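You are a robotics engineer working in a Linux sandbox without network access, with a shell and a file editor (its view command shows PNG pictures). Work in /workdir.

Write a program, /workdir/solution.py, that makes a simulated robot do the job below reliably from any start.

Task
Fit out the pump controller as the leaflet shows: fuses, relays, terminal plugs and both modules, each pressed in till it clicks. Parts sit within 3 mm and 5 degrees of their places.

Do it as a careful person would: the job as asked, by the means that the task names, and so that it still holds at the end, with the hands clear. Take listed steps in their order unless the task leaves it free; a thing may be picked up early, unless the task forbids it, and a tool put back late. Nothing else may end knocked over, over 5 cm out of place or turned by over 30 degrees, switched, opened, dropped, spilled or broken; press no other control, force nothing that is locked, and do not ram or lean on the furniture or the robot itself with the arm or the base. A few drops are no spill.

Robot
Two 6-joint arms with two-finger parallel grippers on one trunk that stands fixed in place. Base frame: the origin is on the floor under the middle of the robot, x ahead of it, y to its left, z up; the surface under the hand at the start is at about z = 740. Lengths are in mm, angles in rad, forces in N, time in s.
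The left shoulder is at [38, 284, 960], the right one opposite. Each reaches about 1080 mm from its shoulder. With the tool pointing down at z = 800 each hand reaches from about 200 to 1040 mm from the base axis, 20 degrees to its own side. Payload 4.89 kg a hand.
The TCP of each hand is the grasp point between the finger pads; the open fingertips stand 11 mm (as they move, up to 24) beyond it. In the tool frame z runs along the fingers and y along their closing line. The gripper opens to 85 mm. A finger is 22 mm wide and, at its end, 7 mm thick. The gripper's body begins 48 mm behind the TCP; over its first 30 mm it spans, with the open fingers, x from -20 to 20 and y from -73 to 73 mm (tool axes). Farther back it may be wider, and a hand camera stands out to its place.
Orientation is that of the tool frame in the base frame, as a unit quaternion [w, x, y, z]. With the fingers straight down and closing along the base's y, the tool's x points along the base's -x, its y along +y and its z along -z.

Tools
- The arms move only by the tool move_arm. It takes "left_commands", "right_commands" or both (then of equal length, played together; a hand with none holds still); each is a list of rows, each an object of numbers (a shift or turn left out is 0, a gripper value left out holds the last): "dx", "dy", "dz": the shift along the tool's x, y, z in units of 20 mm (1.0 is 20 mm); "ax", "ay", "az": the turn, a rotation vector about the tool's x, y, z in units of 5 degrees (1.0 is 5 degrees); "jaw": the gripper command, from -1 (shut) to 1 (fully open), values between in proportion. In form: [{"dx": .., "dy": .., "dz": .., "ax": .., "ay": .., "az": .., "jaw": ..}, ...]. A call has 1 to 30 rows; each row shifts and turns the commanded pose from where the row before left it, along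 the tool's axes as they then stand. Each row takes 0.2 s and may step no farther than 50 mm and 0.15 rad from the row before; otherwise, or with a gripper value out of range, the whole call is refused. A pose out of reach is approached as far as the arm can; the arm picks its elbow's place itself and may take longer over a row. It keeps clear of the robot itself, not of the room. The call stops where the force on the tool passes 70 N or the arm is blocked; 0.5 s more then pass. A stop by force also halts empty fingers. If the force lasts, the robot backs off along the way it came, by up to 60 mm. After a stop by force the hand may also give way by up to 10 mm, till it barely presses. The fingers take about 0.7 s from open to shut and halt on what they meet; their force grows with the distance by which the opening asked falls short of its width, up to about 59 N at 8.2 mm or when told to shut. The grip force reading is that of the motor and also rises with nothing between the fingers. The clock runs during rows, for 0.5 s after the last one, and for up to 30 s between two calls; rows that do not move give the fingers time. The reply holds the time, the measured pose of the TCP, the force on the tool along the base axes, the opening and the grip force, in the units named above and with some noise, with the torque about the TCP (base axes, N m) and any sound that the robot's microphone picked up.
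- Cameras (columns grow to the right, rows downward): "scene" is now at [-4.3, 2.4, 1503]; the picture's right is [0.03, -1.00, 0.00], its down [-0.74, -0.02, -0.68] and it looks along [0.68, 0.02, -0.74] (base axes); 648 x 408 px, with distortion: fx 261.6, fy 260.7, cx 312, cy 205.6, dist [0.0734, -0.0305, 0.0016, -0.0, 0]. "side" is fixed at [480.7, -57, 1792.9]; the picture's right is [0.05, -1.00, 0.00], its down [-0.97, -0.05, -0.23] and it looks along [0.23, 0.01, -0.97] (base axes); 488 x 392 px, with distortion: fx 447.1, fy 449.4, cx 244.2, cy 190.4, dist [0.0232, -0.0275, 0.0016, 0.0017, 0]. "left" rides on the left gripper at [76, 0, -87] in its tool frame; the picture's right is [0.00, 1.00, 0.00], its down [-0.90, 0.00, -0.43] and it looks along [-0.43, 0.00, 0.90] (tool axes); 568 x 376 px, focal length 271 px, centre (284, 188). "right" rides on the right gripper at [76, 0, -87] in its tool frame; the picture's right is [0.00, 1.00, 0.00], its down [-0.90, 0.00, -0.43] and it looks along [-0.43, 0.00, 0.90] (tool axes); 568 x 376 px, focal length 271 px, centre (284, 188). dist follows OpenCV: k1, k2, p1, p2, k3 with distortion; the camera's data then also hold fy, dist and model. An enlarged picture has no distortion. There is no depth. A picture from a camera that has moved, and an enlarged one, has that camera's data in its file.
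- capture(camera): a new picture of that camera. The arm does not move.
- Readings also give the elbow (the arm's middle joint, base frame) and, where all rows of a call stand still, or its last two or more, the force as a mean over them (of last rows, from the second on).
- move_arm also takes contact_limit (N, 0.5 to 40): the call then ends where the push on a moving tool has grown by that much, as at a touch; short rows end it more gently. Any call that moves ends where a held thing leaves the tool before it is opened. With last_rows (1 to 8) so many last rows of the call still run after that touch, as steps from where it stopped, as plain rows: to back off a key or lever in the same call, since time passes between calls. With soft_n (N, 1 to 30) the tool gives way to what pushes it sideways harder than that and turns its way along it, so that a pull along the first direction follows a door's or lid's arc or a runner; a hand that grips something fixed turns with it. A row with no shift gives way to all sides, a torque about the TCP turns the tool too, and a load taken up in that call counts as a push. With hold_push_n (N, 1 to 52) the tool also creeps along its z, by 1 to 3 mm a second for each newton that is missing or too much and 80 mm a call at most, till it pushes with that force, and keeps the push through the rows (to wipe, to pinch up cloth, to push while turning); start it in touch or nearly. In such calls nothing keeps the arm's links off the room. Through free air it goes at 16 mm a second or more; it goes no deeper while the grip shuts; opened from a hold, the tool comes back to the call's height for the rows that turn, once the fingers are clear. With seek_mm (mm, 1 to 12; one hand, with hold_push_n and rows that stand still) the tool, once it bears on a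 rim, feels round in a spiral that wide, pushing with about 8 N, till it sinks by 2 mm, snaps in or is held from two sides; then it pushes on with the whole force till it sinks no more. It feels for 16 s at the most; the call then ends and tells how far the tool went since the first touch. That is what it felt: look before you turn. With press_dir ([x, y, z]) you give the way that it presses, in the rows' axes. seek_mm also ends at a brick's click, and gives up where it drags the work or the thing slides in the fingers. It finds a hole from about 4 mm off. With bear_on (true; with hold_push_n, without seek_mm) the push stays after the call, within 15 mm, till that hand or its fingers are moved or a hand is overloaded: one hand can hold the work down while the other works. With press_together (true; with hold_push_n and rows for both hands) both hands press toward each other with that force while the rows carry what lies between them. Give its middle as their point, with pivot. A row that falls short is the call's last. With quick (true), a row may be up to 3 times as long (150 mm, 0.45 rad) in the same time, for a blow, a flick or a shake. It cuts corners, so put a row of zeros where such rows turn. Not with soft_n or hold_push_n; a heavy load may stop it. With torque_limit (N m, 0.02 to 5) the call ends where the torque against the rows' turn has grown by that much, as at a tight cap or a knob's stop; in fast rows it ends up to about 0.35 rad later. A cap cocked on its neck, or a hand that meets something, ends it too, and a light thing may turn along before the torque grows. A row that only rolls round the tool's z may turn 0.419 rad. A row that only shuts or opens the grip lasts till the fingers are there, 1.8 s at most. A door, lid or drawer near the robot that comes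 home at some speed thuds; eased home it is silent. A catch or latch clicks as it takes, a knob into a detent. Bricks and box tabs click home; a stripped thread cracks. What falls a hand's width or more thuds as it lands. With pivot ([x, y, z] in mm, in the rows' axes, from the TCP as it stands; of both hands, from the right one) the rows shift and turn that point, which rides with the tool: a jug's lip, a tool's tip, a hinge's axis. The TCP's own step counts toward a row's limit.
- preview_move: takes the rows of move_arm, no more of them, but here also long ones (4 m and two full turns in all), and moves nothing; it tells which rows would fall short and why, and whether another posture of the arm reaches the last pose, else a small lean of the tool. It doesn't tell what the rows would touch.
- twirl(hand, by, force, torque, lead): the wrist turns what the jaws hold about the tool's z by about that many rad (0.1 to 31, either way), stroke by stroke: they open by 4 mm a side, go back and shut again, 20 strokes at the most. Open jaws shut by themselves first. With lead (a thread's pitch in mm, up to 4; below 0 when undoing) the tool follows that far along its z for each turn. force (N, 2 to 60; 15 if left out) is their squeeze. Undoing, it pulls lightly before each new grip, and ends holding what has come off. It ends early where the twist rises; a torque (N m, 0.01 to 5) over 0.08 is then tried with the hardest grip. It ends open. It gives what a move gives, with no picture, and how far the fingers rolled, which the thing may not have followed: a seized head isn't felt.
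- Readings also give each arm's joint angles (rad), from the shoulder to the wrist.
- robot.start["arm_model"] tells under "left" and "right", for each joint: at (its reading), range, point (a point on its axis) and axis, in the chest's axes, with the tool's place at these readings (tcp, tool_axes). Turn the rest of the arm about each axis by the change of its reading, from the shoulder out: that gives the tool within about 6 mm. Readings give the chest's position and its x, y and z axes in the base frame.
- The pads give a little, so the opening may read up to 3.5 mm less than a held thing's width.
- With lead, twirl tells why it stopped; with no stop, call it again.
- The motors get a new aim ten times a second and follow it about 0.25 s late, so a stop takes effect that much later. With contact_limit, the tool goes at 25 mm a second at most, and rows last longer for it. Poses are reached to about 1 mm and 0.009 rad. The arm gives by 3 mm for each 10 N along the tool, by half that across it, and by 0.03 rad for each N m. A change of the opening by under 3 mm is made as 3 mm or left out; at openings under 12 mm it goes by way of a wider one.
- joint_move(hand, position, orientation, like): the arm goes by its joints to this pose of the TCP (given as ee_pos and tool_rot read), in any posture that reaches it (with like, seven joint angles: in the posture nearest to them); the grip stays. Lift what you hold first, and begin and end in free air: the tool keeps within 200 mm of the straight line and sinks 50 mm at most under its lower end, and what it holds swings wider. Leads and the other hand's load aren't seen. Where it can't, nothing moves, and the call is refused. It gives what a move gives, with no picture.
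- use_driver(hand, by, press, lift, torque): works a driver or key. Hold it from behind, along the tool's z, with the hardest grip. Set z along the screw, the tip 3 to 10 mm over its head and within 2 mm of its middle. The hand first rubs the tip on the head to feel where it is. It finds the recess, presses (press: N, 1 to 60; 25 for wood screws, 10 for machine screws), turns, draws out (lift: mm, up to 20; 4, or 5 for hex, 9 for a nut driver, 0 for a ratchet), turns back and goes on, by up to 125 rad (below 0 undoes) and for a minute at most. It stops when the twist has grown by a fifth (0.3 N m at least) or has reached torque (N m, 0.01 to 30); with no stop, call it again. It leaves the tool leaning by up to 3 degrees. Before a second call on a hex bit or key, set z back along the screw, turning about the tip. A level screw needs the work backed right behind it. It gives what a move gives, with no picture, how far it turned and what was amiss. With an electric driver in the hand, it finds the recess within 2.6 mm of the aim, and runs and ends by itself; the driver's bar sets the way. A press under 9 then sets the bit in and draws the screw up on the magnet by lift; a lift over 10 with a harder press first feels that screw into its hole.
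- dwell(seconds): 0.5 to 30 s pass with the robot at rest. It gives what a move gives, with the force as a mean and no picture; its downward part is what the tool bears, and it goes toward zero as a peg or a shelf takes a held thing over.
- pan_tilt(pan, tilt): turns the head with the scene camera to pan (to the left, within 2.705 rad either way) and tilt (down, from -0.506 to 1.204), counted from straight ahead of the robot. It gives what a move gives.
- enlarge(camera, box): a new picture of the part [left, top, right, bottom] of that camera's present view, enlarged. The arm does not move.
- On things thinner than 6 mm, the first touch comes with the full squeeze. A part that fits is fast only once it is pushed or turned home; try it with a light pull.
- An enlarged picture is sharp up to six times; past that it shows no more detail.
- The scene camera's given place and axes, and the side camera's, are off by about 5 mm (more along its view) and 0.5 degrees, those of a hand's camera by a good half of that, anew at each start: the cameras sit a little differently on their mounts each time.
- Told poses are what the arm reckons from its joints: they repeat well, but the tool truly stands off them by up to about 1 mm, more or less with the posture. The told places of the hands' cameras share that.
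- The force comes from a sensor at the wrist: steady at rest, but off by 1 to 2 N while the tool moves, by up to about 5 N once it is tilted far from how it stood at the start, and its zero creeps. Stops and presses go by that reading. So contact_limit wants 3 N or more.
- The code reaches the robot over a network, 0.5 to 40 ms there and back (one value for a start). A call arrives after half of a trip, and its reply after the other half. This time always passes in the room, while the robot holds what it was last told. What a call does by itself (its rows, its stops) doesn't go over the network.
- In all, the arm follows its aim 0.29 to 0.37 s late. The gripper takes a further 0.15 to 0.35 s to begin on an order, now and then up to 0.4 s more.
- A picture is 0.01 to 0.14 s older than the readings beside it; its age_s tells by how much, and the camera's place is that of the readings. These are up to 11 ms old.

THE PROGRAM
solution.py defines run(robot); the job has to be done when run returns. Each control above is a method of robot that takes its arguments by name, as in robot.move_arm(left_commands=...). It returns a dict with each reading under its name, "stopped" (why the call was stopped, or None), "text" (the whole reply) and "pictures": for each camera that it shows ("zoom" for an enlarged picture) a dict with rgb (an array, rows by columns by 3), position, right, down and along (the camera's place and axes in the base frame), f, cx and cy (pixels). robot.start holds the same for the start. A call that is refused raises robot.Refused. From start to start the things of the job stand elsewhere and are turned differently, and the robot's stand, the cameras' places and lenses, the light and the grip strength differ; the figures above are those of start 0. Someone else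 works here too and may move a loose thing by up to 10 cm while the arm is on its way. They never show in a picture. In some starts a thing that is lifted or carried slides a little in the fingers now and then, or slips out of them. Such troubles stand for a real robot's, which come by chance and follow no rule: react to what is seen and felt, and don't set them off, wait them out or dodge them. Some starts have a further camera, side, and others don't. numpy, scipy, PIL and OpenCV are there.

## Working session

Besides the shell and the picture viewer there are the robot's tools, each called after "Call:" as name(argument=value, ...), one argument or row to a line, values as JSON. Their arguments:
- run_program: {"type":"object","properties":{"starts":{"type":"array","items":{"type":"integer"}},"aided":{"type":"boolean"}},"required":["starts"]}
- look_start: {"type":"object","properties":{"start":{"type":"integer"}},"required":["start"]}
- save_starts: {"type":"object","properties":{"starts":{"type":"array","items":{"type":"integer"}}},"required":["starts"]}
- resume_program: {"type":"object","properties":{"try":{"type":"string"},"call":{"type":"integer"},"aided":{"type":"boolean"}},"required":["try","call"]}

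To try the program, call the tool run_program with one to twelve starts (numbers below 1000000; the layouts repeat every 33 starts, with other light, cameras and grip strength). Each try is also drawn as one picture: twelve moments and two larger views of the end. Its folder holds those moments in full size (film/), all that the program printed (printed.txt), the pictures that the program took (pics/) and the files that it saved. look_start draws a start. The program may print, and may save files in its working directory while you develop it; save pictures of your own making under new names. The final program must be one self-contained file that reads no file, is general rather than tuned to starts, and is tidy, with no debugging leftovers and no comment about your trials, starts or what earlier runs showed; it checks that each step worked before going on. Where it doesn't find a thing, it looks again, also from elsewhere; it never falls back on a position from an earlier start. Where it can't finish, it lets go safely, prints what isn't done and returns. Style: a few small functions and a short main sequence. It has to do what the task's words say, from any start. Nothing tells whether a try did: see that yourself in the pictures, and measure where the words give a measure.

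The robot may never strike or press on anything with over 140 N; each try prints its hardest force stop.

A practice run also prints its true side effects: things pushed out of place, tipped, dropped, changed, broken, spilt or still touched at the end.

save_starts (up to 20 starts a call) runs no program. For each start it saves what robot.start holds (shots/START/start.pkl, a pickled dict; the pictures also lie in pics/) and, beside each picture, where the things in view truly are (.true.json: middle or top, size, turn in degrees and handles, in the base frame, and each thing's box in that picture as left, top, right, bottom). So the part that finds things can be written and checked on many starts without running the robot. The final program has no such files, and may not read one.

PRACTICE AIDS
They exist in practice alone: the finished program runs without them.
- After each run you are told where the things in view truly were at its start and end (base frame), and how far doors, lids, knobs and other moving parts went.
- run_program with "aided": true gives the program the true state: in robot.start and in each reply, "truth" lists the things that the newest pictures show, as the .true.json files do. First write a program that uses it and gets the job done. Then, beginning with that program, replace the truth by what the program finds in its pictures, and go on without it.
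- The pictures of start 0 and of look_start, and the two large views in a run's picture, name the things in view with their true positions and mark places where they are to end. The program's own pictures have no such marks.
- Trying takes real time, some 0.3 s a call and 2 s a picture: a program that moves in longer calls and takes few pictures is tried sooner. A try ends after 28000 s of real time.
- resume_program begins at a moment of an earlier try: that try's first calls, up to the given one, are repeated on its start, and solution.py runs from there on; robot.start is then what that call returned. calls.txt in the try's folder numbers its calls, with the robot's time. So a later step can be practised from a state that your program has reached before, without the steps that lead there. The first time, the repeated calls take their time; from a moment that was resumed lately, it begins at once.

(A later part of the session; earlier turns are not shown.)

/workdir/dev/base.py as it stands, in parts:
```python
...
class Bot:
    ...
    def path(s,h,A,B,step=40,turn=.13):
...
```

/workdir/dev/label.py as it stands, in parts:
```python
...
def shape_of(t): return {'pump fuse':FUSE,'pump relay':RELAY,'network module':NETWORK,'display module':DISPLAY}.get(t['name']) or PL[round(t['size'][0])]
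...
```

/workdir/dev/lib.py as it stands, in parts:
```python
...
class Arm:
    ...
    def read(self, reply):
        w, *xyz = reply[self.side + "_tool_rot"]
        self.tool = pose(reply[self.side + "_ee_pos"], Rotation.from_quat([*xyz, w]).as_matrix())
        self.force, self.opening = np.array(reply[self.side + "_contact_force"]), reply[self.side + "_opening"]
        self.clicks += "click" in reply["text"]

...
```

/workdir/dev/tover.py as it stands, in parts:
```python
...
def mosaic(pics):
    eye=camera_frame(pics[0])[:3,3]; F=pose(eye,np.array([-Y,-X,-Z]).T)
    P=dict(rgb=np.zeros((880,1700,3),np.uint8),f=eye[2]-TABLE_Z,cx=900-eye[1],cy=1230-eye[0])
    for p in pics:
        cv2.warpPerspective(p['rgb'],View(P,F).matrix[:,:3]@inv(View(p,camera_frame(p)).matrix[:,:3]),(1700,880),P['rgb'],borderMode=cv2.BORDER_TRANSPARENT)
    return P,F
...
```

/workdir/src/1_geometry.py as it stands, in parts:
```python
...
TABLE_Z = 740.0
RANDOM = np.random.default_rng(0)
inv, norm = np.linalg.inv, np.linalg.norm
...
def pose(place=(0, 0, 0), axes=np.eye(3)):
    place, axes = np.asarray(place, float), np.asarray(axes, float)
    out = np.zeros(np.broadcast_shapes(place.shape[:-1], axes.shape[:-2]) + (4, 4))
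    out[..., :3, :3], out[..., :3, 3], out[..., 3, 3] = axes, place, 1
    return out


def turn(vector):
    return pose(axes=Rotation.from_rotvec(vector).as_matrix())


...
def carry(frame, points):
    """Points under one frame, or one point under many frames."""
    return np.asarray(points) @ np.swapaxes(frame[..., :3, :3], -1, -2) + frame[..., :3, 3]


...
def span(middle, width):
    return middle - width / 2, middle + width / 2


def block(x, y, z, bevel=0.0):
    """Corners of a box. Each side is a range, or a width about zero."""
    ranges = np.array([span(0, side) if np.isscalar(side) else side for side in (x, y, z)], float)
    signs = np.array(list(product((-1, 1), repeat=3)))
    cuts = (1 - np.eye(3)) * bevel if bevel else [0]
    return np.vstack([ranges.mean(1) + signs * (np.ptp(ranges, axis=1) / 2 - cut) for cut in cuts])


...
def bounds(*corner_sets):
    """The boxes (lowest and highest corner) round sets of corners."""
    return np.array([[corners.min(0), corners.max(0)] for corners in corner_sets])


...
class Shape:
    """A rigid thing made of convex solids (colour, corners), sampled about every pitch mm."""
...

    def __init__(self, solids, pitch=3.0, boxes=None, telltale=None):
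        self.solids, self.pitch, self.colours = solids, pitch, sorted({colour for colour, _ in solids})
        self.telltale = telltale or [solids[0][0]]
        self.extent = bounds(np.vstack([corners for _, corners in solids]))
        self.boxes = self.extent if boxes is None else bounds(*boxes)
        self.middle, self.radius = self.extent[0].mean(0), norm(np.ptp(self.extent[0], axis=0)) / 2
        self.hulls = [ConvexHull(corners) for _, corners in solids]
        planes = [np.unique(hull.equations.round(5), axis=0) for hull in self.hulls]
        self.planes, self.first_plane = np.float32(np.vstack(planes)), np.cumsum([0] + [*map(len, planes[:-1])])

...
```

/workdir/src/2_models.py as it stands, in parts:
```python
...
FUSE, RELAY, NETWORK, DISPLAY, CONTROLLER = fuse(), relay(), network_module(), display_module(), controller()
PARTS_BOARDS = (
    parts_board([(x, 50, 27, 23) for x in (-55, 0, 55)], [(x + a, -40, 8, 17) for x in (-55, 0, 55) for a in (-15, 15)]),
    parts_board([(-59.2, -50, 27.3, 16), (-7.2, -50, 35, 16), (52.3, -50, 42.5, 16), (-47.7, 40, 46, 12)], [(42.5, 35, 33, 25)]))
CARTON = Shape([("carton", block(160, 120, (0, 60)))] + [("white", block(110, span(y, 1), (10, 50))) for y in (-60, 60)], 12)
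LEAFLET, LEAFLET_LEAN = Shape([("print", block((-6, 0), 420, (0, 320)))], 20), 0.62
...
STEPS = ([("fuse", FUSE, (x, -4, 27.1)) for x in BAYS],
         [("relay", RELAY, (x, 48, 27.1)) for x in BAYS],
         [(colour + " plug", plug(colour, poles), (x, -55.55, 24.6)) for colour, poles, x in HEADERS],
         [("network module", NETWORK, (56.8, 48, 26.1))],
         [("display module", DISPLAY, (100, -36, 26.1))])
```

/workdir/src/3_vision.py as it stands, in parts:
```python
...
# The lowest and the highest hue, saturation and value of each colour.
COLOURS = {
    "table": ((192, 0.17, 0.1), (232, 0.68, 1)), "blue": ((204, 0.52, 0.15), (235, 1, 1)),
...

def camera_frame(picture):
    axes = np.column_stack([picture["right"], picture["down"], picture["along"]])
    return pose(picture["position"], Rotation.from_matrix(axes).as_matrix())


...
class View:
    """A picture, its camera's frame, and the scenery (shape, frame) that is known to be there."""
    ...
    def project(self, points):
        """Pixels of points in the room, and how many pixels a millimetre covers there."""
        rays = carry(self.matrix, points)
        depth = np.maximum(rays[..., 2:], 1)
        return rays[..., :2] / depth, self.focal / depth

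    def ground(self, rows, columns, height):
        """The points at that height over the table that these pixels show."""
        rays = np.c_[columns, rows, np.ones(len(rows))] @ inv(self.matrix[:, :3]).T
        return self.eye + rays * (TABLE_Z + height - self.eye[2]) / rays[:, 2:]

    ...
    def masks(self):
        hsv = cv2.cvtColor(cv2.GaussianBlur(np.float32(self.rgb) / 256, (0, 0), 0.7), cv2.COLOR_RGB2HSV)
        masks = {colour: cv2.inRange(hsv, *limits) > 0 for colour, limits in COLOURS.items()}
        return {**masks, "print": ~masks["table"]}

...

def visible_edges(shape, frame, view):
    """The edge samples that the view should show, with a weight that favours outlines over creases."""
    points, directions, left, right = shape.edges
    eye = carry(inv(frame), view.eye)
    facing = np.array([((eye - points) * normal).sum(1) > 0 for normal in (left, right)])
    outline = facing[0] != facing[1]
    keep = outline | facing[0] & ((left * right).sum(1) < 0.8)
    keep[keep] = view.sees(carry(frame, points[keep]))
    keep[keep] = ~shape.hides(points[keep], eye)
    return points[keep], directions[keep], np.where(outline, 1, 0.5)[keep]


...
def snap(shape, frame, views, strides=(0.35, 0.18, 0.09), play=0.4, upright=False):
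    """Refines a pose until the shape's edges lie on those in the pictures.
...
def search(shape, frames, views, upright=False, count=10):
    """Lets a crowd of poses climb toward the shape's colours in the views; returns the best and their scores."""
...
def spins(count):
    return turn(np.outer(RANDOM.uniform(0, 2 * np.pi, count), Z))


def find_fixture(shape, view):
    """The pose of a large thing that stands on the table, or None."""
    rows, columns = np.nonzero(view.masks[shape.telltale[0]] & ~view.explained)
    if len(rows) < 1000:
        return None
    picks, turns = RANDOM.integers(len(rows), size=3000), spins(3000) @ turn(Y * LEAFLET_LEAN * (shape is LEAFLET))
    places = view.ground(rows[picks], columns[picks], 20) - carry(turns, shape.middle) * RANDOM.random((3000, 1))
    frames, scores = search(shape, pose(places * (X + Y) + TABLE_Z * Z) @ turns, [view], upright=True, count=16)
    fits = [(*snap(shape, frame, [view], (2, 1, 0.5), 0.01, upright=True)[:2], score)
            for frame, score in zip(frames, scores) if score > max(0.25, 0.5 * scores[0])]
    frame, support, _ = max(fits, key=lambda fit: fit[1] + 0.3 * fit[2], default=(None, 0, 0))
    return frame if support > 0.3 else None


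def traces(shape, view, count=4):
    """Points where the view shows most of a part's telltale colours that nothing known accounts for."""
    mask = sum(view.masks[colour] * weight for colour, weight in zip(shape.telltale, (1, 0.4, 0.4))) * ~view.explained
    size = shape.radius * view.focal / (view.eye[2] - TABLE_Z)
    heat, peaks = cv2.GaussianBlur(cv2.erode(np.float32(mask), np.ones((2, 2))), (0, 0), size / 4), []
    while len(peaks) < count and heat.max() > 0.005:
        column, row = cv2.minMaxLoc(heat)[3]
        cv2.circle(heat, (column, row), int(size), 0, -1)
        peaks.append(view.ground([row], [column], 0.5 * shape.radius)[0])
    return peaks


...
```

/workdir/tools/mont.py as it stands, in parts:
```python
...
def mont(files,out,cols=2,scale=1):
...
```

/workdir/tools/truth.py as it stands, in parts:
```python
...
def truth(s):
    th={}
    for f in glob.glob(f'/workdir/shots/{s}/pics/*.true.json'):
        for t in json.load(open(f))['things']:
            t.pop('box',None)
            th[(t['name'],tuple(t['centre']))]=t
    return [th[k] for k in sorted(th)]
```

```bash
cd /workdir; cat dev/collect.py dev/label.py dev/tover.py dev/fake.py tools/truth.py tools/build.sh
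```

```text
import pickle,time
def from_truth(bench,tr):
    out=[]
    for t in tr:
        c=np.array(t['centre']); F=pose([c[0],c[1],740])@turn(Z*np.radians(t['yaw']))
        if t['name']=='pump controller': bench.ctrl=Thing('controller',CONTROLLER,F); bench.things.append(bench.ctrl)
        elif t['name']=='parts board': bench.things.append(Thing('board',PARTS_BOARDS[int(c[1]<50)],F))
        elif 'carton' in t['name']: bench.things.append(Thing('carton',CARTON,F))
        elif any(k in t['name'] for k in('fuse','relay','plug','module')): out.append(t)
    bench.things.append(Thing('leaflet',Shape([('white',block((0,5),700,(0,324)))]),pose((967,30,740))@turn(Y*.62)))
    return out
def choose(arm,point,dist,sight=None,avoid=(),rolls=()):
    T=arm.lookouts(point,dist); d=unit(arm.camera(T)[:,:3,3]-point)
    spare,roll,_=arm.posture(T)
    cost=norm(T[:,:3,3]-arm.tool[:3,3],axis=1)/300+abs(roll-arm.posture(arm.tool)[1])+2*(1+T[:,2,2])
    if sight is not None: cost+=8*norm(d-sight,axis=1)
    for a in avoid: cost+=10*np.maximum(.75-norm(d-a,axis=1),0)
    for a in rolls: cost+=10*np.maximum(1.2-abs(roll-a),0)
    ok=np.flatnonzero(spare>10); ok=ok[np.argsort(cost[ok])][:120]; ok=ok[arm.room(T[ok])>22]
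    return (T[ok[0]],d[ok[0]]) if len(ok) else (None,None)
def run(robot):
    t0=time.time(); bench=Bench(); arms=[Arm(robot,s,bench) for s in('left','right')]; D={'scene':[],'shots':[],'start':robot.start}
    for a in arms: a.travel(a.rest)
    robot.pan_tilt(pan=0.05,tilt=.8); r=robot.capture(camera='scene'); lens=r['pictures']['scene']; D['truth']=r['truth']; D['full']=lens
    size=np.array(lens['rgb'].shape[1::-1]); pts=np.array([(x,y,740) for x in range(450,1120,30) for y in range(-660,760,30)])
    pix=View(lens,camera_frame(lens)).project(pts)[0]
    for c in np.unique(np.clip(np.round((pix/size*6-.5)*6/5),0,6),axis=0):
        lo=c*5/6*size/6; D['scene'].append(robot.enlarge(camera='scene',box=np.r_[lo,lo+size/6].round(1).tolist())['pictures']['zoom'])
    parts=from_truth(bench,r['truth']); print('tiles',len(D['scene']),time.time()-t0)
    def shot(a,p,rad,tag):
        pic,C=a.picture(p,rad); D['shots'].append(dict(pic,C=C,hand=a.side,tag=tag,point=p,T=a.tool,op=a.opening))
    for a in arms:
        av=[];ro=[]
        for i in range(5):
            p=carry(bench.ctrl.frame,(0,0,20)); T,d=choose(a,p,215,avoid=av,rolls=ro,sight=Z)
            if T is None: break
            a.travel(T); av.append(d); ro.append(a.posture(T)[1]); shot(a,p,500,'ctrl')
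        mine=[t for t in parts if (t['centre'][1]>20)==(a.side=='left')]
        while mine:
            t=min(mine,key=lambda t:norm(t['centre']-a.tool[:3,3])); mine.remove(t); p=np.array(t['centre']); av=[]
            for i in range(3):
                T,d=choose(a,p,175,avoid=av,sight=Z if i==0 else None)
                if T is None: print('no view',t); break
                try: a.travel(T)
                except Setback as e: print(e,t['name'],i); break
                av.append(d); shot(a,p,50,t['name'])
        a.travel(a.rest)
    pickle.dump(D,open('data.pkl','wb')); print('done',len(D['shots']),time.time()-t0)
import sys,pickle,glob,time; sys.path[:0]=['dev','tools']
from lib import *; from mont import mont
np.set_printoptions(precision=2,suppress=True,linewidth=200)
def calib(cams,seen,guess):
    pts=block(200,100,(25,25))
    def un(x): return pose(x[3:6])@turn(x[:3]),nudged(guess,x[6:],(0,0,0))
    def res(x):
        E,T=un(x); return np.r_[np.ravel([carry(c@E@m,pts)-carry(T,pts) for c,m in zip(cams,seen)])/3,(T[2,3]-TABLE_Z)*W]
    r=least_squares(res,np.zeros(12)); return *un(r.x),np.sqrt(np.mean(r.fun**2))*3
PL={23:STEPS[2][0][1],30:STEPS[2][1][1],38:STEPS[2][2][1]}
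def shape_of(t): return {'pump fuse':FUSE,'pump relay':RELAY,'network module':NETWORK,'display module':DISPLAY}.get(t['name']) or PL[round(t['size'][0])]
if __name__=='__main__':
  for f in sorted(glob.glob('runs/00[89]*/data.pkl'))[int(sys.argv[1])::2]:
    D=pickle.load(open(f,'rb')); t=[t for t in D['truth'] if 'controller' in t['name']][0]; T0=pose([*t['centre'][:2],740])@turn(Z*np.radians(t['yaw'])); E={}; out=[]
    for h in('left','right'):
        S=[s for s in D['shots'] if s['hand']==h and s['tag']=='ctrl']; t0=time.time()
        R=[snap(CONTROLLER,T0,[View(s,s['C'])],(1.5,.8,.4,.25),play=.01) for s in S]
        for W in (0,.5):
            E[h],T,rms=calib([s['C'] for s in S],[inv(s['C'])@r[0] for s,r in zip(S,R)],T0)
            if W==0: print(f[5:16],h,np.array([r[1] for r in R]),E[h][:3,3],np.degrees(turn_vector(E[h])),T[:3,3]-T0[:3,3],np.degrees(turn_vector(T@inv(T0))),'rms %.2f'%rms,'%.1fs'%(time.time()-t0),flush=True)
        out+=[('ctrl',None,r[0],[D['shots'].index(s) if 0 else [id(a) for a in D['shots']].index(id(s))],r[1],[s['C']]) for s,r in zip(S,R)]
    for t in D['truth']:
        I=[i for i,s in enumerate(D['shots']) if s['tag']==t['name'] and norm(s['point']-t['centre'])<1]
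        if not I: continue
        sh=shape_of(t); V=[View(D['shots'][i],D['shots'][i]['C']@E[D['shots'][i]['hand']]) for i in I]; R=[]
        for a in np.arange(0,360,30 if 4<t['tilt']%90<86 else 90 if t['tilt']>5 else 360):
            Q=turn(np.radians(t['tilt'])*np.array([np.cos(np.radians(a)),np.sin(np.radians(a)),0]))
            for k in ((0,) if abs(Q[2,0])<.9 else range(0,360,30)):
                F=pose(t['centre'])@turn(Z*(np.radians(t['yaw']+k)-np.arctan2(Q[1,0],Q[0,0])))@Q@pose(-sh.middle); R.append(snap(sh,F,V,(.6,.35,.18)))
        r=max(R,key=lambda r:r[1]); r=snap(sh,r[0],V); out.append((t['name'],t,r[0],I,r[1],[v.frame for v in V]))
    print('   ',np.array([o[4] for o in out[10:]]),flush=True); pickle.dump((E,out),open(f.replace('data','label'),'wb'))
import sys,pickle,glob,time; sys.path[:0]=['dev','tools']
from label import *
def mosaic(pics):
    eye=camera_frame(pics[0])[:3,3]; F=pose(eye,np.array([-Y,-X,-Z]).T)
    P=dict(rgb=np.zeros((880,1700,3),np.uint8),f=eye[2]-TABLE_Z,cx=900-eye[1],cy=1230-eye[0])
    for p in pics:
        cv2.warpPerspective(p['rgb'],View(P,F).matrix[:,:3]@inv(View(p,camera_frame(p)).matrix[:,:3]),(1700,880),P['rgb'],borderMode=cv2.BORDER_TRANSPARENT)
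    return P,F
def draw(im,sh,T,v,c=(255,0,255)):
    for q in v.project(carry(T,visible_edges(sh,T,View(dict(rgb=v.rgb,f=1,cx=0,cy=0),v.frame) if 0 else v)[0]))[0]: cv2.circle(im,tuple(int(a) for a in q*16),10,c,-1,cv2.LINE_AA,4)
def table(v):
    ys,xs=[o-np.flatnonzero(v.masks['table'].mean(a)>.3)[[-1,0]] for a,o in((0,900),(1,1230))]
    return Shape([('table',np.array(list(product(np.linspace(xs[0]+10,1100,20),np.linspace(*ys,20),(TABLE_Z-5,TABLE_Z)))))],100),xs,ys
if __name__=='__main__':
  for f in sorted(glob.glob('runs/00[89]*/data.pkl'))[int(sys.argv[1])::2]:
    D=pickle.load(open(f,'rb')); E,L=pickle.load(open(f.replace('data','label'),'rb')); P,F=mosaic(D['scene']); t0=time.time(); tab,xs,ys=table(View(P,F)); K=[(tab,np.eye(4))]; im=P['rgb'][:,:,::-1].copy(); o=f'{f[9:16]} {xs} {ys} '
    for name,sh in [('controller',CONTROLLER)]+[('carton',CARTON)]*5+[('board',b) for b in PARTS_BOARDS]+[('leaflet',LEAFLET)]:
        v=View(P,F,list(K)); T=find_fixture(sh,v); o+=name[0] if T is not None else '-'
        if T is not None: K.append((sh,T)); draw(im,sh,T,View(P,F))
    t=[t for t in D['truth'] if 'controller' in t['name']][0]; C=pose([*t['centre'][:2],740])@turn(Z*np.radians(t['yaw']))@inv(K[1][1]); F=C@F; K=[(a,C@b) for a,b in K]
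    pickle.dump([(i,b) for a,b in K[1:] for i,s in enumerate((CONTROLLER,CARTON,*PARTS_BOARDS,LEAFLET)) if a is s],open(f.replace('data','fix'),'wb'))
    o+=' %.0fs '%(time.time()-t0); L=[l for l in L if l[1]]
    for name,sh,_ in sum((STEPS[3],STEPS[1],STEPS[4],STEPS[2],STEPS[0]),[]):
        v=View(P,F,list(K)); tr=traces(sh,v)
        for k,p in enumerate(tr):
            hit=[l for l in L if shape_of(l[1]) is sh and norm(p-l[1]['centre'])<30]
            cv2.putText(im,name[0]+str(k),tuple(int(a) for a in v.project(p)[0]),0,.8,(0,255,255),2)
            if hit: o+=f"{name[0]}{k}/{len(tr)}:{norm(p-hit[0][1]['centre']):.0f} "; K.append((sh,hit[0][2])); L=[l for l in L if l is not hit[0]]; break
        else: o+=f'MISS-{name} '
    im[~View(P,F,K).explained]=(0,0,255)
    print(o,flush=True); cv2.imwrite('/tmp/ov_'+f.split('/')[1][9:]+'.png',im)
import pickle,numpy as np,sys
from scipy.spatial.transform import Rotation
sys.path.insert(0,'/workdir/tools'); from truth import truth
class Fake:
    class Refused(Exception): pass
    def __init__(s,L,n):
        s.L=L; s.n=n; s.start=pickle.load(open(f'/workdir/shots/{n}/start.pkl','rb')); s.r=dict(s.start); s.t=0
        s.T={h:L.pose(s.r[h+'_ee_pos'],np.diag([-1.,1,-1])) for h in('left','right')}; s.M={h:L.inv(s.T[h])@L.camera_frame(s.r['pictures'][h]) for h in s.T}
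    def move_arm(s,**k):
        for h in s.T:
            for r in k.get(h+'_commands',[]):
                d=np.array([r.get(a,0) for a in('dx','dy','dz')])*20; w=np.radians([5*r.get(a,0) for a in('ax','ay','az')])
                assert np.linalg.norm(d)<=50 and np.linalg.norm(w)<=.15
                s.T[h]=s.T[h]@s.L.pose(d)@s.L.turn(w); s.t+=.2
                if 'jaw' in r: s.r[h+'_opening']=(r['jaw']+1)*42.5
            s.r[h+'_ee_pos']=s.T[h][:3,3]; s.r[h+'_tool_rot']=np.roll(Rotation.from_matrix(s.T[h][:3,:3]).as_quat(),1)
        s.t+=.5; return s.r
    def pan_tilt(s,**k): return s.r
    def capture(s,camera): return dict(s.r,truth=truth(s.n))
    def enlarge(s,camera,box):
        p=dict(s.r['pictures'][camera])
        if camera in s.T: C=s.T[camera]@s.M[camera]; p.update(position=C[:3,3],right=C[:3,0],down=C[:3,1],along=C[:3,2])
        return {'pictures':{'zoom':p}}
import json,glob,pickle
def truth(s):
    th={}
    for f in glob.glob(f'/workdir/shots/{s}/pics/*.true.json'):
        for t in json.load(open(f))['things']:
            t.pop('box',None)
            th[(t['name'],tuple(t['centre']))]=t
    return [th[k] for k in sorted(th)]
#!/bin/bash
cd /workdir; cat src/[0-9]*.py > dev/lib.py; cat dev/lib.py "$@" > solution.py
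```

View /tmp/ov_12.png

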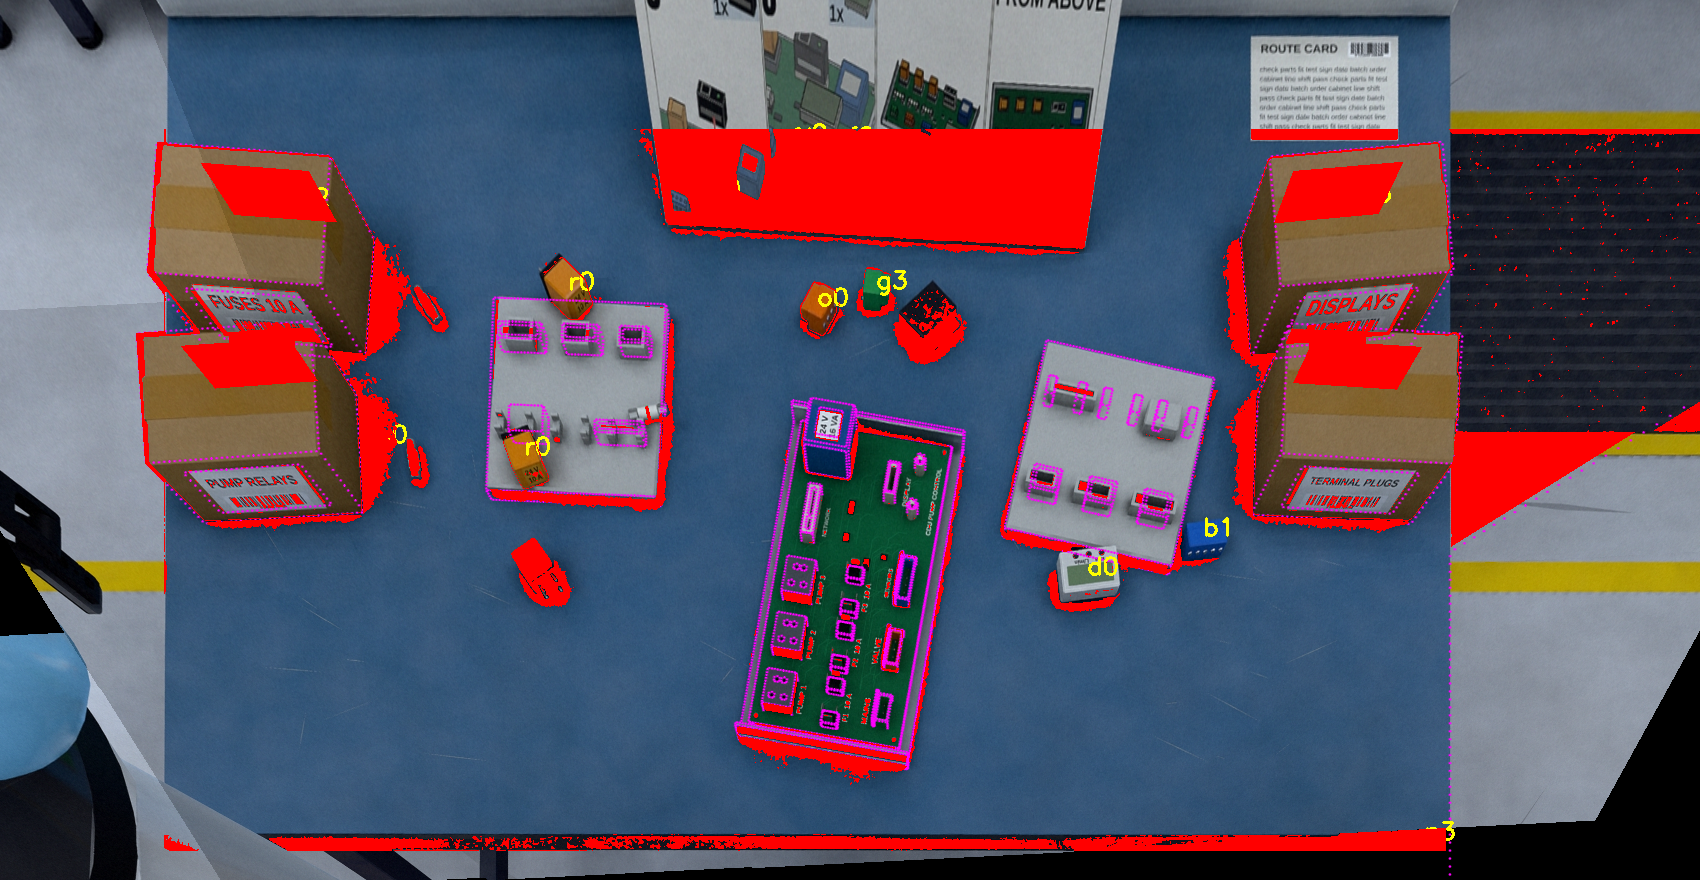

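```bash
cd /workdir && ls /tmp/ov_* runs; python3 -c "
import sys; sys.path.insert(0,'tools')
from truth import truth
for t in truth(0): print(t)
"; cat tools/mont.py
```

```text
/tmp/ov_1.png
/tmp/ov_10.png
/tmp/ov_11.png
/tmp/ov_12.png
/tmp/ov_2.png
/tmp/ov_21.png
/tmp/ov_22.png
/tmp/ov_3.png
/tmp/ov_30.png
/tmp/ov_32.png
/tmp/ov_4.png
/tmp/ov_5.png
/tmp/ov_6.png
/tmp/ov_7.png
/tmp/ov_8.png
/tmp/ov_9.png

runs:
003_start0
004_start0
005_start0
006_start0
007_start0
008_start1
008_start2
008_start3
008_start5
009_start10
009_start11
009_start12
009_start21
009_start22
009_start30
009_start32
009_start4
009_start6
009_start7
009_start8
009_start9
{'name': 'display module', 'centre': [846.0, -388.0, 753.0], 'size': [56.0, 38.0, 24.0], 'yaw': 60.0, 'tilt': 1, 'foot_top_z': [740.0, 765.0]}
{'name': 'network module', 'centre': [898.0, -266.0, 759.0], 'size': [46.0, 18.0, 44.0], 'yaw': -88.0, 'tilt': 90, 'foot_top_z': [750.0, 768.0]}
{'name': 'parts board', 'centre': [709.0, 310.0, 751.0], 'size': [170.0, 190.0, 22.0], 'yaw': -99.0, 'tilt': 0, 'foot_top_z': [740.0, 762.0]}
{'name': 'pump controller', 'centre': [653.0, -34.0, 762.0], 'size': [320.0, 170.0, 45.0], 'yaw': 0.0, 'tilt': 0, 'foot_top_z': [740.0, 785.0]}
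{'name': 'pump fuse', 'centre': [685.0, 120.0, 745.0], 'size': [38.0, 10.0, 10.0], 'yaw': 85.0, 'tilt': 0, 'foot_top_z': [740.0, 750.0]}
{'name': 'pump fuse', 'centre': [746.0, 83.0, 745.0], 'size': [38.0, 10.0, 10.0], 'yaw': 36.0, 'tilt': 0, 'foot_top_z': [740.0, 750.0]}
{'name': 'pump fuse', 'centre': [949.0, 225.0, 745.0], 'size': [38.0, 10.0, 10.0], 'yaw': 101.0, 'tilt': 0, 'foot_top_z': [740.0, 750.0]}
{'name': 'pump relay', 'centre': [713.0, 300.0, 761.0], 'size': [28.0, 22.0, 44.0], 'yaw': -113.0, 'tilt': 90, 'foot_top_z': [750.0, 772.0]}
{'name': 'pump relay', 'centre': [832.0, 161.0, 751.0], 'size': [28.0, 22.0, 44.0], 'yaw': -40.0, 'tilt': 90, 'foot_top_z': [740.0, 762.0]}
{'name': 'pump relay', 'centre': [917.0, 3.0, 751.0], 'size': [28.0, 22.0, 44.0], 'yaw': -7.0, 'tilt': 90, 'foot_top_z': [740.0, 762.0]}
{'name': 'terminal plug', 'centre': [679.0, -287.0, 748.0], 'size': [38.0, 16.0, 25.0], 'yaw': 38.0, 'tilt': 90, 'foot_top_z': [740.0, 756.0]}
{'name': 'terminal plug', 'centre': [717.0, -162.0, 748.0], 'size': [30.0, 16.0, 25.0], 'yaw': -36.0, 'tilt': 90, 'foot_top_z': [740.0, 756.0]}
{'name': 'terminal plug', 'centre': [850.0, -283.0, 758.0], 'size': [23.0, 16.0, 25.0], 'yaw': -146.0, 'tilt': 90, 'foot_top_z': [750.0, 766.0]}
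import sys,cv2,numpy as np
def mont(files,out,cols=2,scale=1):
    ims=[cv2.imread(f) if isinstance(f,str) else f for f in files]
    h=max(i.shape[0] for i in ims); w=max(i.shape[1] for i in ims)
    rows=(len(ims)+cols-1)//cols
    M=np.zeros((rows*h,cols*w,3),np.uint8)
    for k,i in enumerate(ims):
        M[k//cols*h:k//cols*h+i.shape[0],k%cols*w:k%cols*w+i.shape[1]]=i
    if scale!=1: M=cv2.resize(M,None,fx=scale,fy=scale,interpolation=cv2.INTER_CUBIC if scale>1 else cv2.INTER_AREA)
    cv2.imwrite(out,M)
if __name__=='__main__':
    mont(sys.argv[4:],sys.argv[1],int(sys.argv[2]),float(sys.argv[3]))
```

```bash
cd /workdir && cat dev/colours.py; cat > /tmp/wb.py <<'E'
import sys; sys.path[:0]=['dev','tools']
from tover import *
def hsv(c): return cv2.cvtColor(np.float32(c)[None,None]/256,cv2.COLOR_RGB2HSV)[0,0]
for f in sorted(glob.glob('runs/00[89]*/data.pkl')):
    D=pickle.load(open(f,'rb')); P,F=mosaic(D['scene']); v=View(P,F)
    tab=np.median(P['rgb'][200:800,400:1300].reshape(-1,3),0)
    b=[t for t in D['truth'] if t['name']=='parts board']; px=[v.project(np.array(t['centre']))[0].astype(int) for t in b]
    bo=np.median(np.vstack([P['rgb'][p[1]-60:p[1]+60,p[0]-60:p[0]+60].reshape(-1,3) for p in px]),0)
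    o=''
    for h in('left','right'):
        im=D['start']['pictures'][h]['rgb']; vv=View(D['start']['pictures'][h],np.eye(4)); o+=f" {np.median(im[vv.masks['table']],0)} {vv.masks['table'].mean():.2f}"
    print(f[9:16],tab,bo,tab/bo,hsv(tab/bo*150),o)
E
OMP_NUM_THREADS=1 python3 /tmp/wb.py
```

```text
import sys,pickle,glob,time; sys.path[:0]=['dev','tools']
from label import *
from collections import defaultdict
S=defaultdict(list); zz=defaultdict(list)
for n,f in enumerate(sorted(glob.glob('runs/00[89]*/data.pkl'))):
    D=pickle.load(open(f,'rb')); E,L=pickle.load(open(f.replace('data','label'),'rb'))
    fix=[]
    for t in D['truth']:
        F=pose([*t['centre'][:2],740])@turn(Z*np.radians(t['yaw']))
        if t['name']=='parts board': fix.append((PARTS_BOARDS[int(F[1,3]<50)],F))
        if 'carton' in t['name']: fix.append((CARTON,F))
        if 'controller' in t['name']: ct=(CONTROLLER,F)
    parts=[(shape_of(l[1]),l[2]) for l in L if l[1]]
    for name,t,T,I,sup,Cs in L:
        if sup<.5: continue
        sh=shape_of(t) if t else CONTROLLER
        if t and t['foot_top_z'][0]==740 and t['tilt']%90==0: zz[name].append(min(carry(T,c)[:,2].min() for _,c in sh.solids))
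        for i,C in zip(I,Cs):
            s=D['shots'][i]; v=View(s,C,fix+parts+[ct]*bool(t)); img=cv2.GaussianBlur(v.rgb,(0,0),1 if t else .3)
            tab=np.c_[RANDOM.uniform(-90,90,(150,2))+T[:2,3],np.full(150,740.1)]
            items=[(carry(F,a.skin[0]),a.skin[1]) for a,F in [(sh,T)]+fix*bool(t)]+[(tab,np.array(['table']*150))]*bool(t)
            for P,col in items:
                ok=v.sees(P); px=np.round(v.project(P[ok])[0]).astype(int); c=img[px[:,1],px[:,0]]
                for k in set(col[ok]): a=c[col[ok]==k]; S[k+('' if t else '*')].append(np.c_[a,np.full((len(a),3),(n,s['hand']=='left',i))])
S={k:np.vstack(v) for k,v in S.items()}; pickle.dump(S,open('/tmp/col.pkl','wb'))
for k,v in zz.items(): print(k,len(v),np.mean(v).round(2),np.std(v).round(2))
M=np.array([[1,-1,0],[0,-1,1],[1/3,1/3,1/3]])
im=np.full((700,1800,3),255,np.uint8)
for k,v in sorted(S.items()):
    q=np.log(v[:,:3]+12)@M.T; print('%-8s'%k,len(v),np.median(v[:,:3],0).round(),*np.percentile(q,(10,50,90),axis=0).T)
    if k in('steel','steel*','hole','hole*','black*'): continue
    for j in RANDOM.choice(len(v),600):
        c=np.clip(np.median(v[:,:3],0)[::-1]*1.2,0,220).tolist() if j%1==0 else 0
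        cv2.circle(im,(int(550+q[j,0]*330),int(250-q[j,1]*250)),1,c,-1); cv2.circle(im,(int(1350+(q[j,0]-q[j,1])*180),int(700-(q[j,2]-2.4)*210)),1,c,-1)
cv2.imwrite('/tmp/m.png',im)Traceback (most recent call last):
  File "/tmp/wb.py", line 8, in <module>
    bo=np.median(np.vstack([P['rgb'][p[1]-60:p[1]+60,p[0]-60:p[0]+60].reshape(-1,3) for p in px]),0)
                 ~~~~~~~~~^^^^^^^^^^^^^^^^^^^^^^^^^^^^^^^^^^^^^^^^^^^^^^^^^^^^^^^^^^^^^^^^^^^^^^^
    return _nx.concatenate(arrs, 0, dtype=dtype, casting=casting)
           ~~~~~~~~~~~~~~~^^^^^^^^^^^^^^^^^^^^^^^^^^^^^^^^^^^^^^^
ValueError: need at least one array to concatenate
```

```bash
cd /workdir && cat > /tmp/wb.py <<'E'
import sys; sys.path[:0]=['dev','tools']
from tover import *
def hsv(c): return cv2.cvtColor(np.float32(c)[None,None]/256,cv2.COLOR_RGB2HSV)[0,0]
for f in sorted(glob.glob('runs/00[89]*/data.pkl')):
    D=pickle.load(open(f,'rb')); P,F=mosaic(D['scene']); v=View(P,F)
    tab=np.median(P['rgb'][200:800,400:1300].reshape(-1,3),0)
    b=[T for i,T in pickle.load(open(f.replace('data','fix'),'rb')) if i in(2,3)]; px=[v.project(t[:3,3])[0].astype(int) for t in b]
    bo=np.median(np.vstack([P['rgb'][p[1]-60:p[1]+60,p[0]-60:p[0]+60].reshape(-1,3) for p in px]),0)
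    o=''
    for h in('left','right'):
        im=D['start']['pictures'][h]['rgb']; vv=View(D['start']['pictures'][h],np.eye(4)); o+=f" {np.median(im[vv.masks['table']],0)} {vv.masks['table'].mean():.2f}"
    print(f[9:16],tab,bo,tab/bo,hsv(tab/bo*150),o)
E
OMP_NUM_THREADS=1 python3 /tmp/wb.py
```

```text
start1/ [ 70.  92. 113.] [177. 165. 153.] [0.4  0.56 0.74] [211.65   0.46   0.43]  [ 86. 107. 126.] 0.65 [ 91. 109. 125.] 0.67
start2/ [ 68.  94. 126.] [158. 152. 156.] [0.43 0.62 0.81] [210.1    0.47   0.47]  [ 94. 121. 160.] 0.57 [ 74. 101. 137.] 0.54
start3/ [ 66.  89. 115.] [161. 156. 154.] [0.41 0.57 0.75] [211.4    0.45   0.44]  [102. 135. 170.] 0.61 [ 89. 109. 131.] 0.52
start5/ [ 67. 102. 137.] [165. 174. 180.] [0.41 0.59 0.76] [209.56   0.47   0.45]  [ 87. 114. 143.] 0.54 [ 75.  96. 117.] 0.60
start10 [ 64.  91. 122.] [161. 161. 164.] [0.4  0.57 0.74] [210.95   0.47   0.44]  [ 80. 102. 128.] 0.45 [ 70.  91. 119.] 0.54
start11 [ 64.  91. 117.] [160. 160. 158.] [0.4  0.57 0.74] [210.26   0.46   0.43]  [ 63.  83. 102.] 0.60 [ 76. 104. 133.] 0.63
start12 [ 51.  84. 117.] [146. 153. 159.] [0.35 0.55 0.74] [209.     0.53   0.43]  [ 65.  90. 119.] 0.49 [ 66.  92. 121.] 0.48
start21 [ 77. 103. 132.] [177. 172. 171.] [0.44 0.6  0.77] [210.83   0.44   0.45]  [ 89. 113. 144.] 0.61 [ 79. 103. 132.] 0.55
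start22 [ 70.  97. 124.] [169. 164. 162.] [0.41 0.59 0.77] [209.72   0.46   0.45]  [ 79. 105. 132.] 0.70 [ 64.  86. 110.] 0.62
start30 [ 60.  85. 108.] [153. 148. 143.] [0.39 0.57 0.76] [209.9    0.48   0.44]  [ 66.  96. 127.] 0.57 [ 71.  95. 119.] 0.48
start32 [ 73.  95. 121.] [180. 168. 164.] [0.41 0.57 0.74] [211.12   0.45   0.43]  [104. 133. 168.] 0.62 [ 84. 112. 146.] 0.65
start4/ [59. 78. 93.] [153. 141. 129.] [0.39 0.55 0.72] [210.02   0.47   0.42]  [ 83. 105. 125.] 0.57 [ 80.  99. 116.] 0.60
start6/ [ 73. 102. 135.] [176. 173. 175.] [0.41 0.59 0.77] [210.59   0.46   0.45]  [ 68.  97. 130.] 0.66 [ 87. 118. 152.] 0.48
start7/ [ 65.  91. 121.] [167. 165. 165.] [0.39 0.55 0.73] [211.7    0.47   0.43]  [ 71.  97. 127.] 0.57 [129. 167. 211.] 0.62
start8/ [60. 79. 96.] [141. 132. 126.] [0.43 0.6  0.76] [209.15   0.44   0.45]  [ 86. 109. 134.] 0.42 [ 95. 115. 136.] 0.60
start9/ [ 81. 103. 121.] [194. 178. 163.] [0.42 0.58 0.74] [210.24   0.44   0.43]  [ 92. 117. 141.] 0.65 [106. 136. 163.] 0.53
```

```bash
cd /workdir && python3 - <<'E'
import re
p='src/2_models.py'; s=open(p).read()
s=s.replace('[("white", block(110, span(y, 1), (10, 50)))','[("print", block(110, span(y, 1), (10, 50)))')
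s=s.replace('WRIST = ','ROUTE_CARD = Shape([("print", block(105, 148, (0, 0.4)))], 8)\nWRIST = ')
open(p,'w').write(s)
p='src/3_vision.py'; s=open(p).read()
a=s.index('def find_fixture'); b=s.index('def traces')
s=s[:a]+'''def find_fixture(shape, view):
    """The pose of a large thing that stands on the table (None if there is none), and its merit."""
    rows, columns = np.nonzero(view.masks[shape.telltale[0]] & ~view.explained)
    if len(rows) < 1000:
        return None, 0
    picks, turns = RANDOM.integers(len(rows), size=3000), spins(3000) @ turn(Y * LEAFLET_LEAN * (shape is LEAFLET))
    places = view.ground(rows[picks], columns[picks], 20) - carry(turns, shape.middle) * RANDOM.random((3000, 1))
    frames, scores = search(shape, pose(places * (X + Y) + TABLE_Z * Z) @ turns, [view], upright=True, count=16)
    fits = [(*snap(shape, frame, [view], (2, 1, 0.5), 0.01, upright=True)[:2], score)
            for frame, score in zip(frames, scores) if score > max(0.2, 0.7 * scores[0])]
    return max([(frame, support + 0.3 * score) for frame, support, score in fits], key=merit, default=(None, 0))


def merit(fit):
    return fit[1]


'''+s[b:]
s=s.replace('''def visible_edges(''','''def plan_view(pictures):
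    """Pictures from one place joined into one that looks straight down, a pixel to a millimetre of the table."""
    eye = camera_frame(pictures[0])[:3, 3]
    frame = pose(eye, np.array([-Y, -X, -Z]).T)
    plan = {"rgb": np.full((880, 1700, 3), (150, 0, 150), np.uint8), "f": eye[2] - TABLE_Z, "cx": 900 - eye[1], "cy": 1260 - eye[0]}
    for picture in pictures:
        warp = View(plan, frame).matrix[:, :3] @ inv(View(picture, camera_frame(picture)).matrix[:, :3])
        cv2.warpPerspective(picture["rgb"], warp, (1700, 880), plan["rgb"], borderMode=cv2.BORDER_TRANSPARENT)
    balance = TABLE_COLOUR / np.median(plan["rgb"][300:800, 400:1300], axis=(0, 1))
    return {**plan, "rgb": np.uint8(np.minimum(plan["rgb"] * balance, 255))}, frame


def table_top(view):
    """The table's shape, as far as a plan view shows it."""
    mask = view.masks["table"] & ~view.masks["black"]
    rows, columns = (np.linspace(*np.flatnonzero(mask.mean(axis) > 0.3)[[15, -15]], 20) for axis in (1, 0))
    points = view.ground(*np.transpose(list(product(rows, columns))), 0)
    return Shape([("table", np.vstack([points, points - 40 * Z]))], boxes=[block(4000, 4000, (0, TABLE_Z))])


def visible_edges(''')
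s=s.replace('''COLOURS = {''','''COLOURS = {''').replace('''}


def camera_frame''','''}
TABLE_COLOUR = (68, 94, 122)


def camera_frame''')
open(p,'w').write(s)
p='src/1_geometry.py'; s=open(p).read()
s=s.replace("self.extent = bounds(np.vstack([corners for _, corners in solids]))","self.extent = bounds(np.vstack([corners for _, corners in solids] + list(boxes)))")
s=s.replace("boxes=None, telltale","boxes=(), telltale").replace("self.extent if boxes is None else bounds(*boxes)","bounds(*boxes) if boxes else self.extent")
open(p,'w').write(s)
E
cat > dev/tover.py <<'E'
import sys,pickle,glob,time; sys.path[:0]=['dev','tools']
from label import *
def draw(im,sh,T,v,c=(255,0,255)):
    for q in v.project(carry(T,visible_edges(sh,T,v)[0]))[0]: cv2.circle(im,tuple(int(a) for a in q*16),10,c,-1,cv2.LINE_AA,4)
ALL=(CONTROLLER,CARTON,*PARTS_BOARDS,LEAFLET,ROUTE_CARD)
if __name__=='__main__':
  for f in sorted(glob.glob('runs/00[89]*/data.pkl'))[int(sys.argv[1])::2]:
    D=pickle.load(open(f,'rb')); E,L=pickle.load(open(f.replace('data','label'),'rb')); P,F=plan_view(D['scene']); t0=time.time(); tab=table_top(View(P,F)); K=[(tab,np.eye(4))]; im=P['rgb'][:,:,::-1].copy(); o=f'{f[9:16]} '
    for group in [[CONTROLLER]]+[[CARTON]]*5+[[LEAFLET],list(PARTS_BOARDS),[ROUTE_CARD]]:
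      group=list(group)
      while group:
        v=View(P,F,list(K)); R=[(*find_fixture(sh,v),sh) for sh in group]; T,m,sh=max(R,key=merit); group.remove(sh); o+='CcLRlr'[ALL.index(sh)]+'/'.join('%.0f'%(100*r[1]) for r in R)+' '
        if T is not None: K.append((sh,T)); draw(im,sh,T,View(P,F))
        if sh in PARTS_BOARDS or sh is LEAFLET: o+='(%.0f %.0f %.0f) '%(*T[:2,3],np.degrees(np.arctan2(T[1,0],T[0,0]))) if T is not None else ''
    t=[t for t in D['truth'] if 'controller' in t['name']][0]; C=pose([*t['centre'][:2],740])@turn(Z*np.radians(t['yaw']))@inv(K[1][1]); F=C@F; K=[(a,C@b) for a,b in K]
    pickle.dump([(ALL.index(a),b) for a,b in K[1:]],open(f.replace('data','fix'),'wb'))
    o+=' %.0fs\n      '%(time.time()-t0); L=[l for l in L if l[1]]
    for name,sh,_ in sum((STEPS[3],STEPS[1],STEPS[4],STEPS[2],STEPS[0]),[]):
        v=View(P,F,list(K)); tr=traces(sh,v,6)
        for k,p in enumerate(tr):
            hit=[l for l in L if shape_of(l[1]) is sh and norm(p-l[1]['centre'])<30]
            cv2.putText(im,name[0]+str(k),tuple(int(a) for a in v.project(p)[0]),0,.8,(0,255,255),2)
            if hit: o+=f"{name[0]}{k}/{len(tr)}:{norm(p-hit[0][1]['centre']):.0f} "; K.append((sh,hit[0][2])); L=[l for l in L if l is not hit[0]]; break
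        else: o+=f'MISS-{name} '
    im[~View(P,F,K).explained]=(0,0,255)
    print(o,flush=True); cv2.imwrite('/tmp/ov_'+f.split('/')[1][9:]+'.png',im)
E
tools/build.sh dev/collect.py; export OMP_NUM_THREADS=1; python3 dev/tover.py 0 > /tmp/a 2>&1 & python3 dev/tover.py 1 >/tmp/b 2>&1; wait; cat /tmp/a /tmp/b
```

```text
start1/ C101 c85 c85 c84 c80 c0 l90 (1012 144 -1) R97/105 (739 -221 -98) L102 (854 344 -77) r113  12s
      n0/6:9 r0/6:11 r0/6:8 r0/6:16 d0/6:13 g0/6:3 o0/6:7 b0/6:7 f1/6:9 MISS-fuse MISS-fuse 
start3/ C105 c99 c100 c91 c78 c0 l73 (1027 83 7) R94/102 (773 -148 -71) L98 (760 437 -93) r91  7s
      n0/6:8 r0/6:8 r1/6:17 r1/6:21 d0/6:11 g0/6:5 o0/6:5 b0/6:7 f0/3:6 f1/3:9 f1/3:7 
start10 C105 c90 c95 c87 c89 c0 l86 (967 93 -8) R96/105 (804 -280 -96) L96 (801 278 -90) r113  8s
      n0/6:11 r0/6:10 r0/6:11 r0/6:12 d0/6:13 g0/6:3 o0/6:3 b0/6:8 f0/6:8 f1/6:10 f2/6:10 
start12 C100 c86 c89 c78 c78 c0 l105 (996 25 -3) R86/105 (767 -207 -103) L88 (822 318 -94) r109  8s
      n0/6:12 r0/6:8 r0/6:7 r0/6:11 d0/6:9 g0/6:3 o0/6:6 b0/6:6 f0/1:5 MISS-fuse MISS-fuse 
start22 C101 c87 c89 c80 c80 c0 l85 (1006 177 -0) R84/93 (817 -131 -90) L88 (866 453 -92) r101  7s
      n0/6:10 r0/6:9 r0/6:14 r0/6:12 d2/6:17 g0/6:7 o0/6:3 b0/6:8 f0/6:10 f2/6:6 f2/6:5 
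start32 C88 c89 c79 c72 c67 c0 l81 (994 48 7) R83/90 (789 -192 -90) L86 (781 371 -90) r98  7s
      n0/6:11 r0/6:13 r0/6:11 r1/6:12 d0/6:6 g0/6:3 o0/6:3 b0/6:5 f0/6:7 f1/6:16 MISS-fuse 
start6/ C104 c94 c91 c90 c86 c0 l85 (1046 182 178) R94/98 (773 -266 -90) L97 (863 360 -90) r112  7s
      n0/6:3 r0/6:10 r0/6:10 r0/6:12 d0/6:8 g0/6:2 o0/6:14 b1/6:5 f0/3:3 f0/2:6 f1/2:5 
start8/ C107 c95 c100 c91 c88 c0 l69 (1019 -23 -168) L100/96 (802 238 -90) R99 (782 -348 -77) r113  7s
      n0/6:10 r0/6:6 r0/6:5 r0/6:14 d0/6:15 g0/6:6 o0/6:7 b0/6:12 f2/6:6 f3/6:9 f5/6:6 
start2/ C91 c75 c79 c78 c75 c0 l101 (1011 -7 -3) L88/85 (735 304 -55) R88 (803 -276 -91) r102  12s
      n0/6:10 r0/6:16 r0/6:9 r0/6:20 d0/6:4 g0/6:4 o0/6:7 b0/6:9 f0/4:12 f1/4:9 f1/4:8 
start5/ C108 c99 c95 c91 c79 c0 l79 (1011 84 1) L98/94 (822 360 -73) R94 (739 -190 -89) r108  8s
      n0/6:7 r0/6:11 r0/6:13 r0/6:15 d0/6:7 g0/6:6 o0/6:11 b0/6:12 f0/3:7 f1/3:8 f1/2:6 
start11 C96 c90 c88 c79 c73 c0 l84 (995 -72 -2) R90/101 (702 -300 -87) L91 (791 243 -90) r88  8s
      n0/6:25 r0/6:7 r0/6:11 r0/6:26 d0/6:7 g0/6:4 o0/6:7 b0/6:9 f1/6:6 f1/6:6 f5/6:6 
start21 C108 c96 c96 c85 c74 c0 l74 (1004 19 -3) R92/108 (691 -203 -100) L97 (774 377 -90) r95  7s
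      n0/6:6 r0/6:8 r0/6:13 r0/6:6 d4/6:22 g0/6:13 o0/6:6 b0/6:7 f0/5:9 f1/5:6 f4/5:6 
start30 C101 c86 c87 c79 c74 c0 l81 (988 -94 8) R89/91 (779 -286 -81) L90 (785 288 -90) r91  7s
      n0/6:7 r0/6:11 r0/6:14 r1/6:12 d0/6:11 g0/6:12 o0/6:8 b0/6:9 f1/4:7 f1/4:5 f2/4:7 
start4/ C97 c79 c81 c78 c76 c0 l105 (966 43 -0) R92/93 (791 -291 -90) L92 (744 259 -84) r114  7s
      n0/6:13 r0/6:13 r0/6:12 r0/6:19 d0/6:18 g0/6:2 o0/6:7 b0/6:10 f2/6:17 f2/6:12 f4/6:7 
start7/ C89 c80 c82 c76 c75 c0 l81 (990 -45 -4) R85/96 (736 -305 -88) L86 (780 278 -90) r105  7s
      n0/6:14 r0/6:9 r0/6:11 r0/6:11 d0/6:8 g0/6:2 o0/6:5 b0/6:5 f1/6:6 f2/6:7 f2/6:9 
start9/ C99 c87 c86 c79 c74 c0 l84 (1015 53 -4) L92/85 (827 313 -99) R87 (810 -245 -103) r84  7s
      n0/6:23 r0/6:7 r0/6:10 r0/6:8 d0/6:8 g0/6:11 o0/6:2 b0/6:9 f0/3:6 f1/3:6 f1/3:8 
```

```bash
cd /workdir && python3 - <<'E'
import cv2,sys; sys.path.insert(0,'tools'); from mont import mont
mont([cv2.imread(f'/tmp/ov_{s}.png')[200:850,200:1250] for s in (1,12,32,21)],'/tmp/m.png',2,.85)
E
```

```text
(no output)
```

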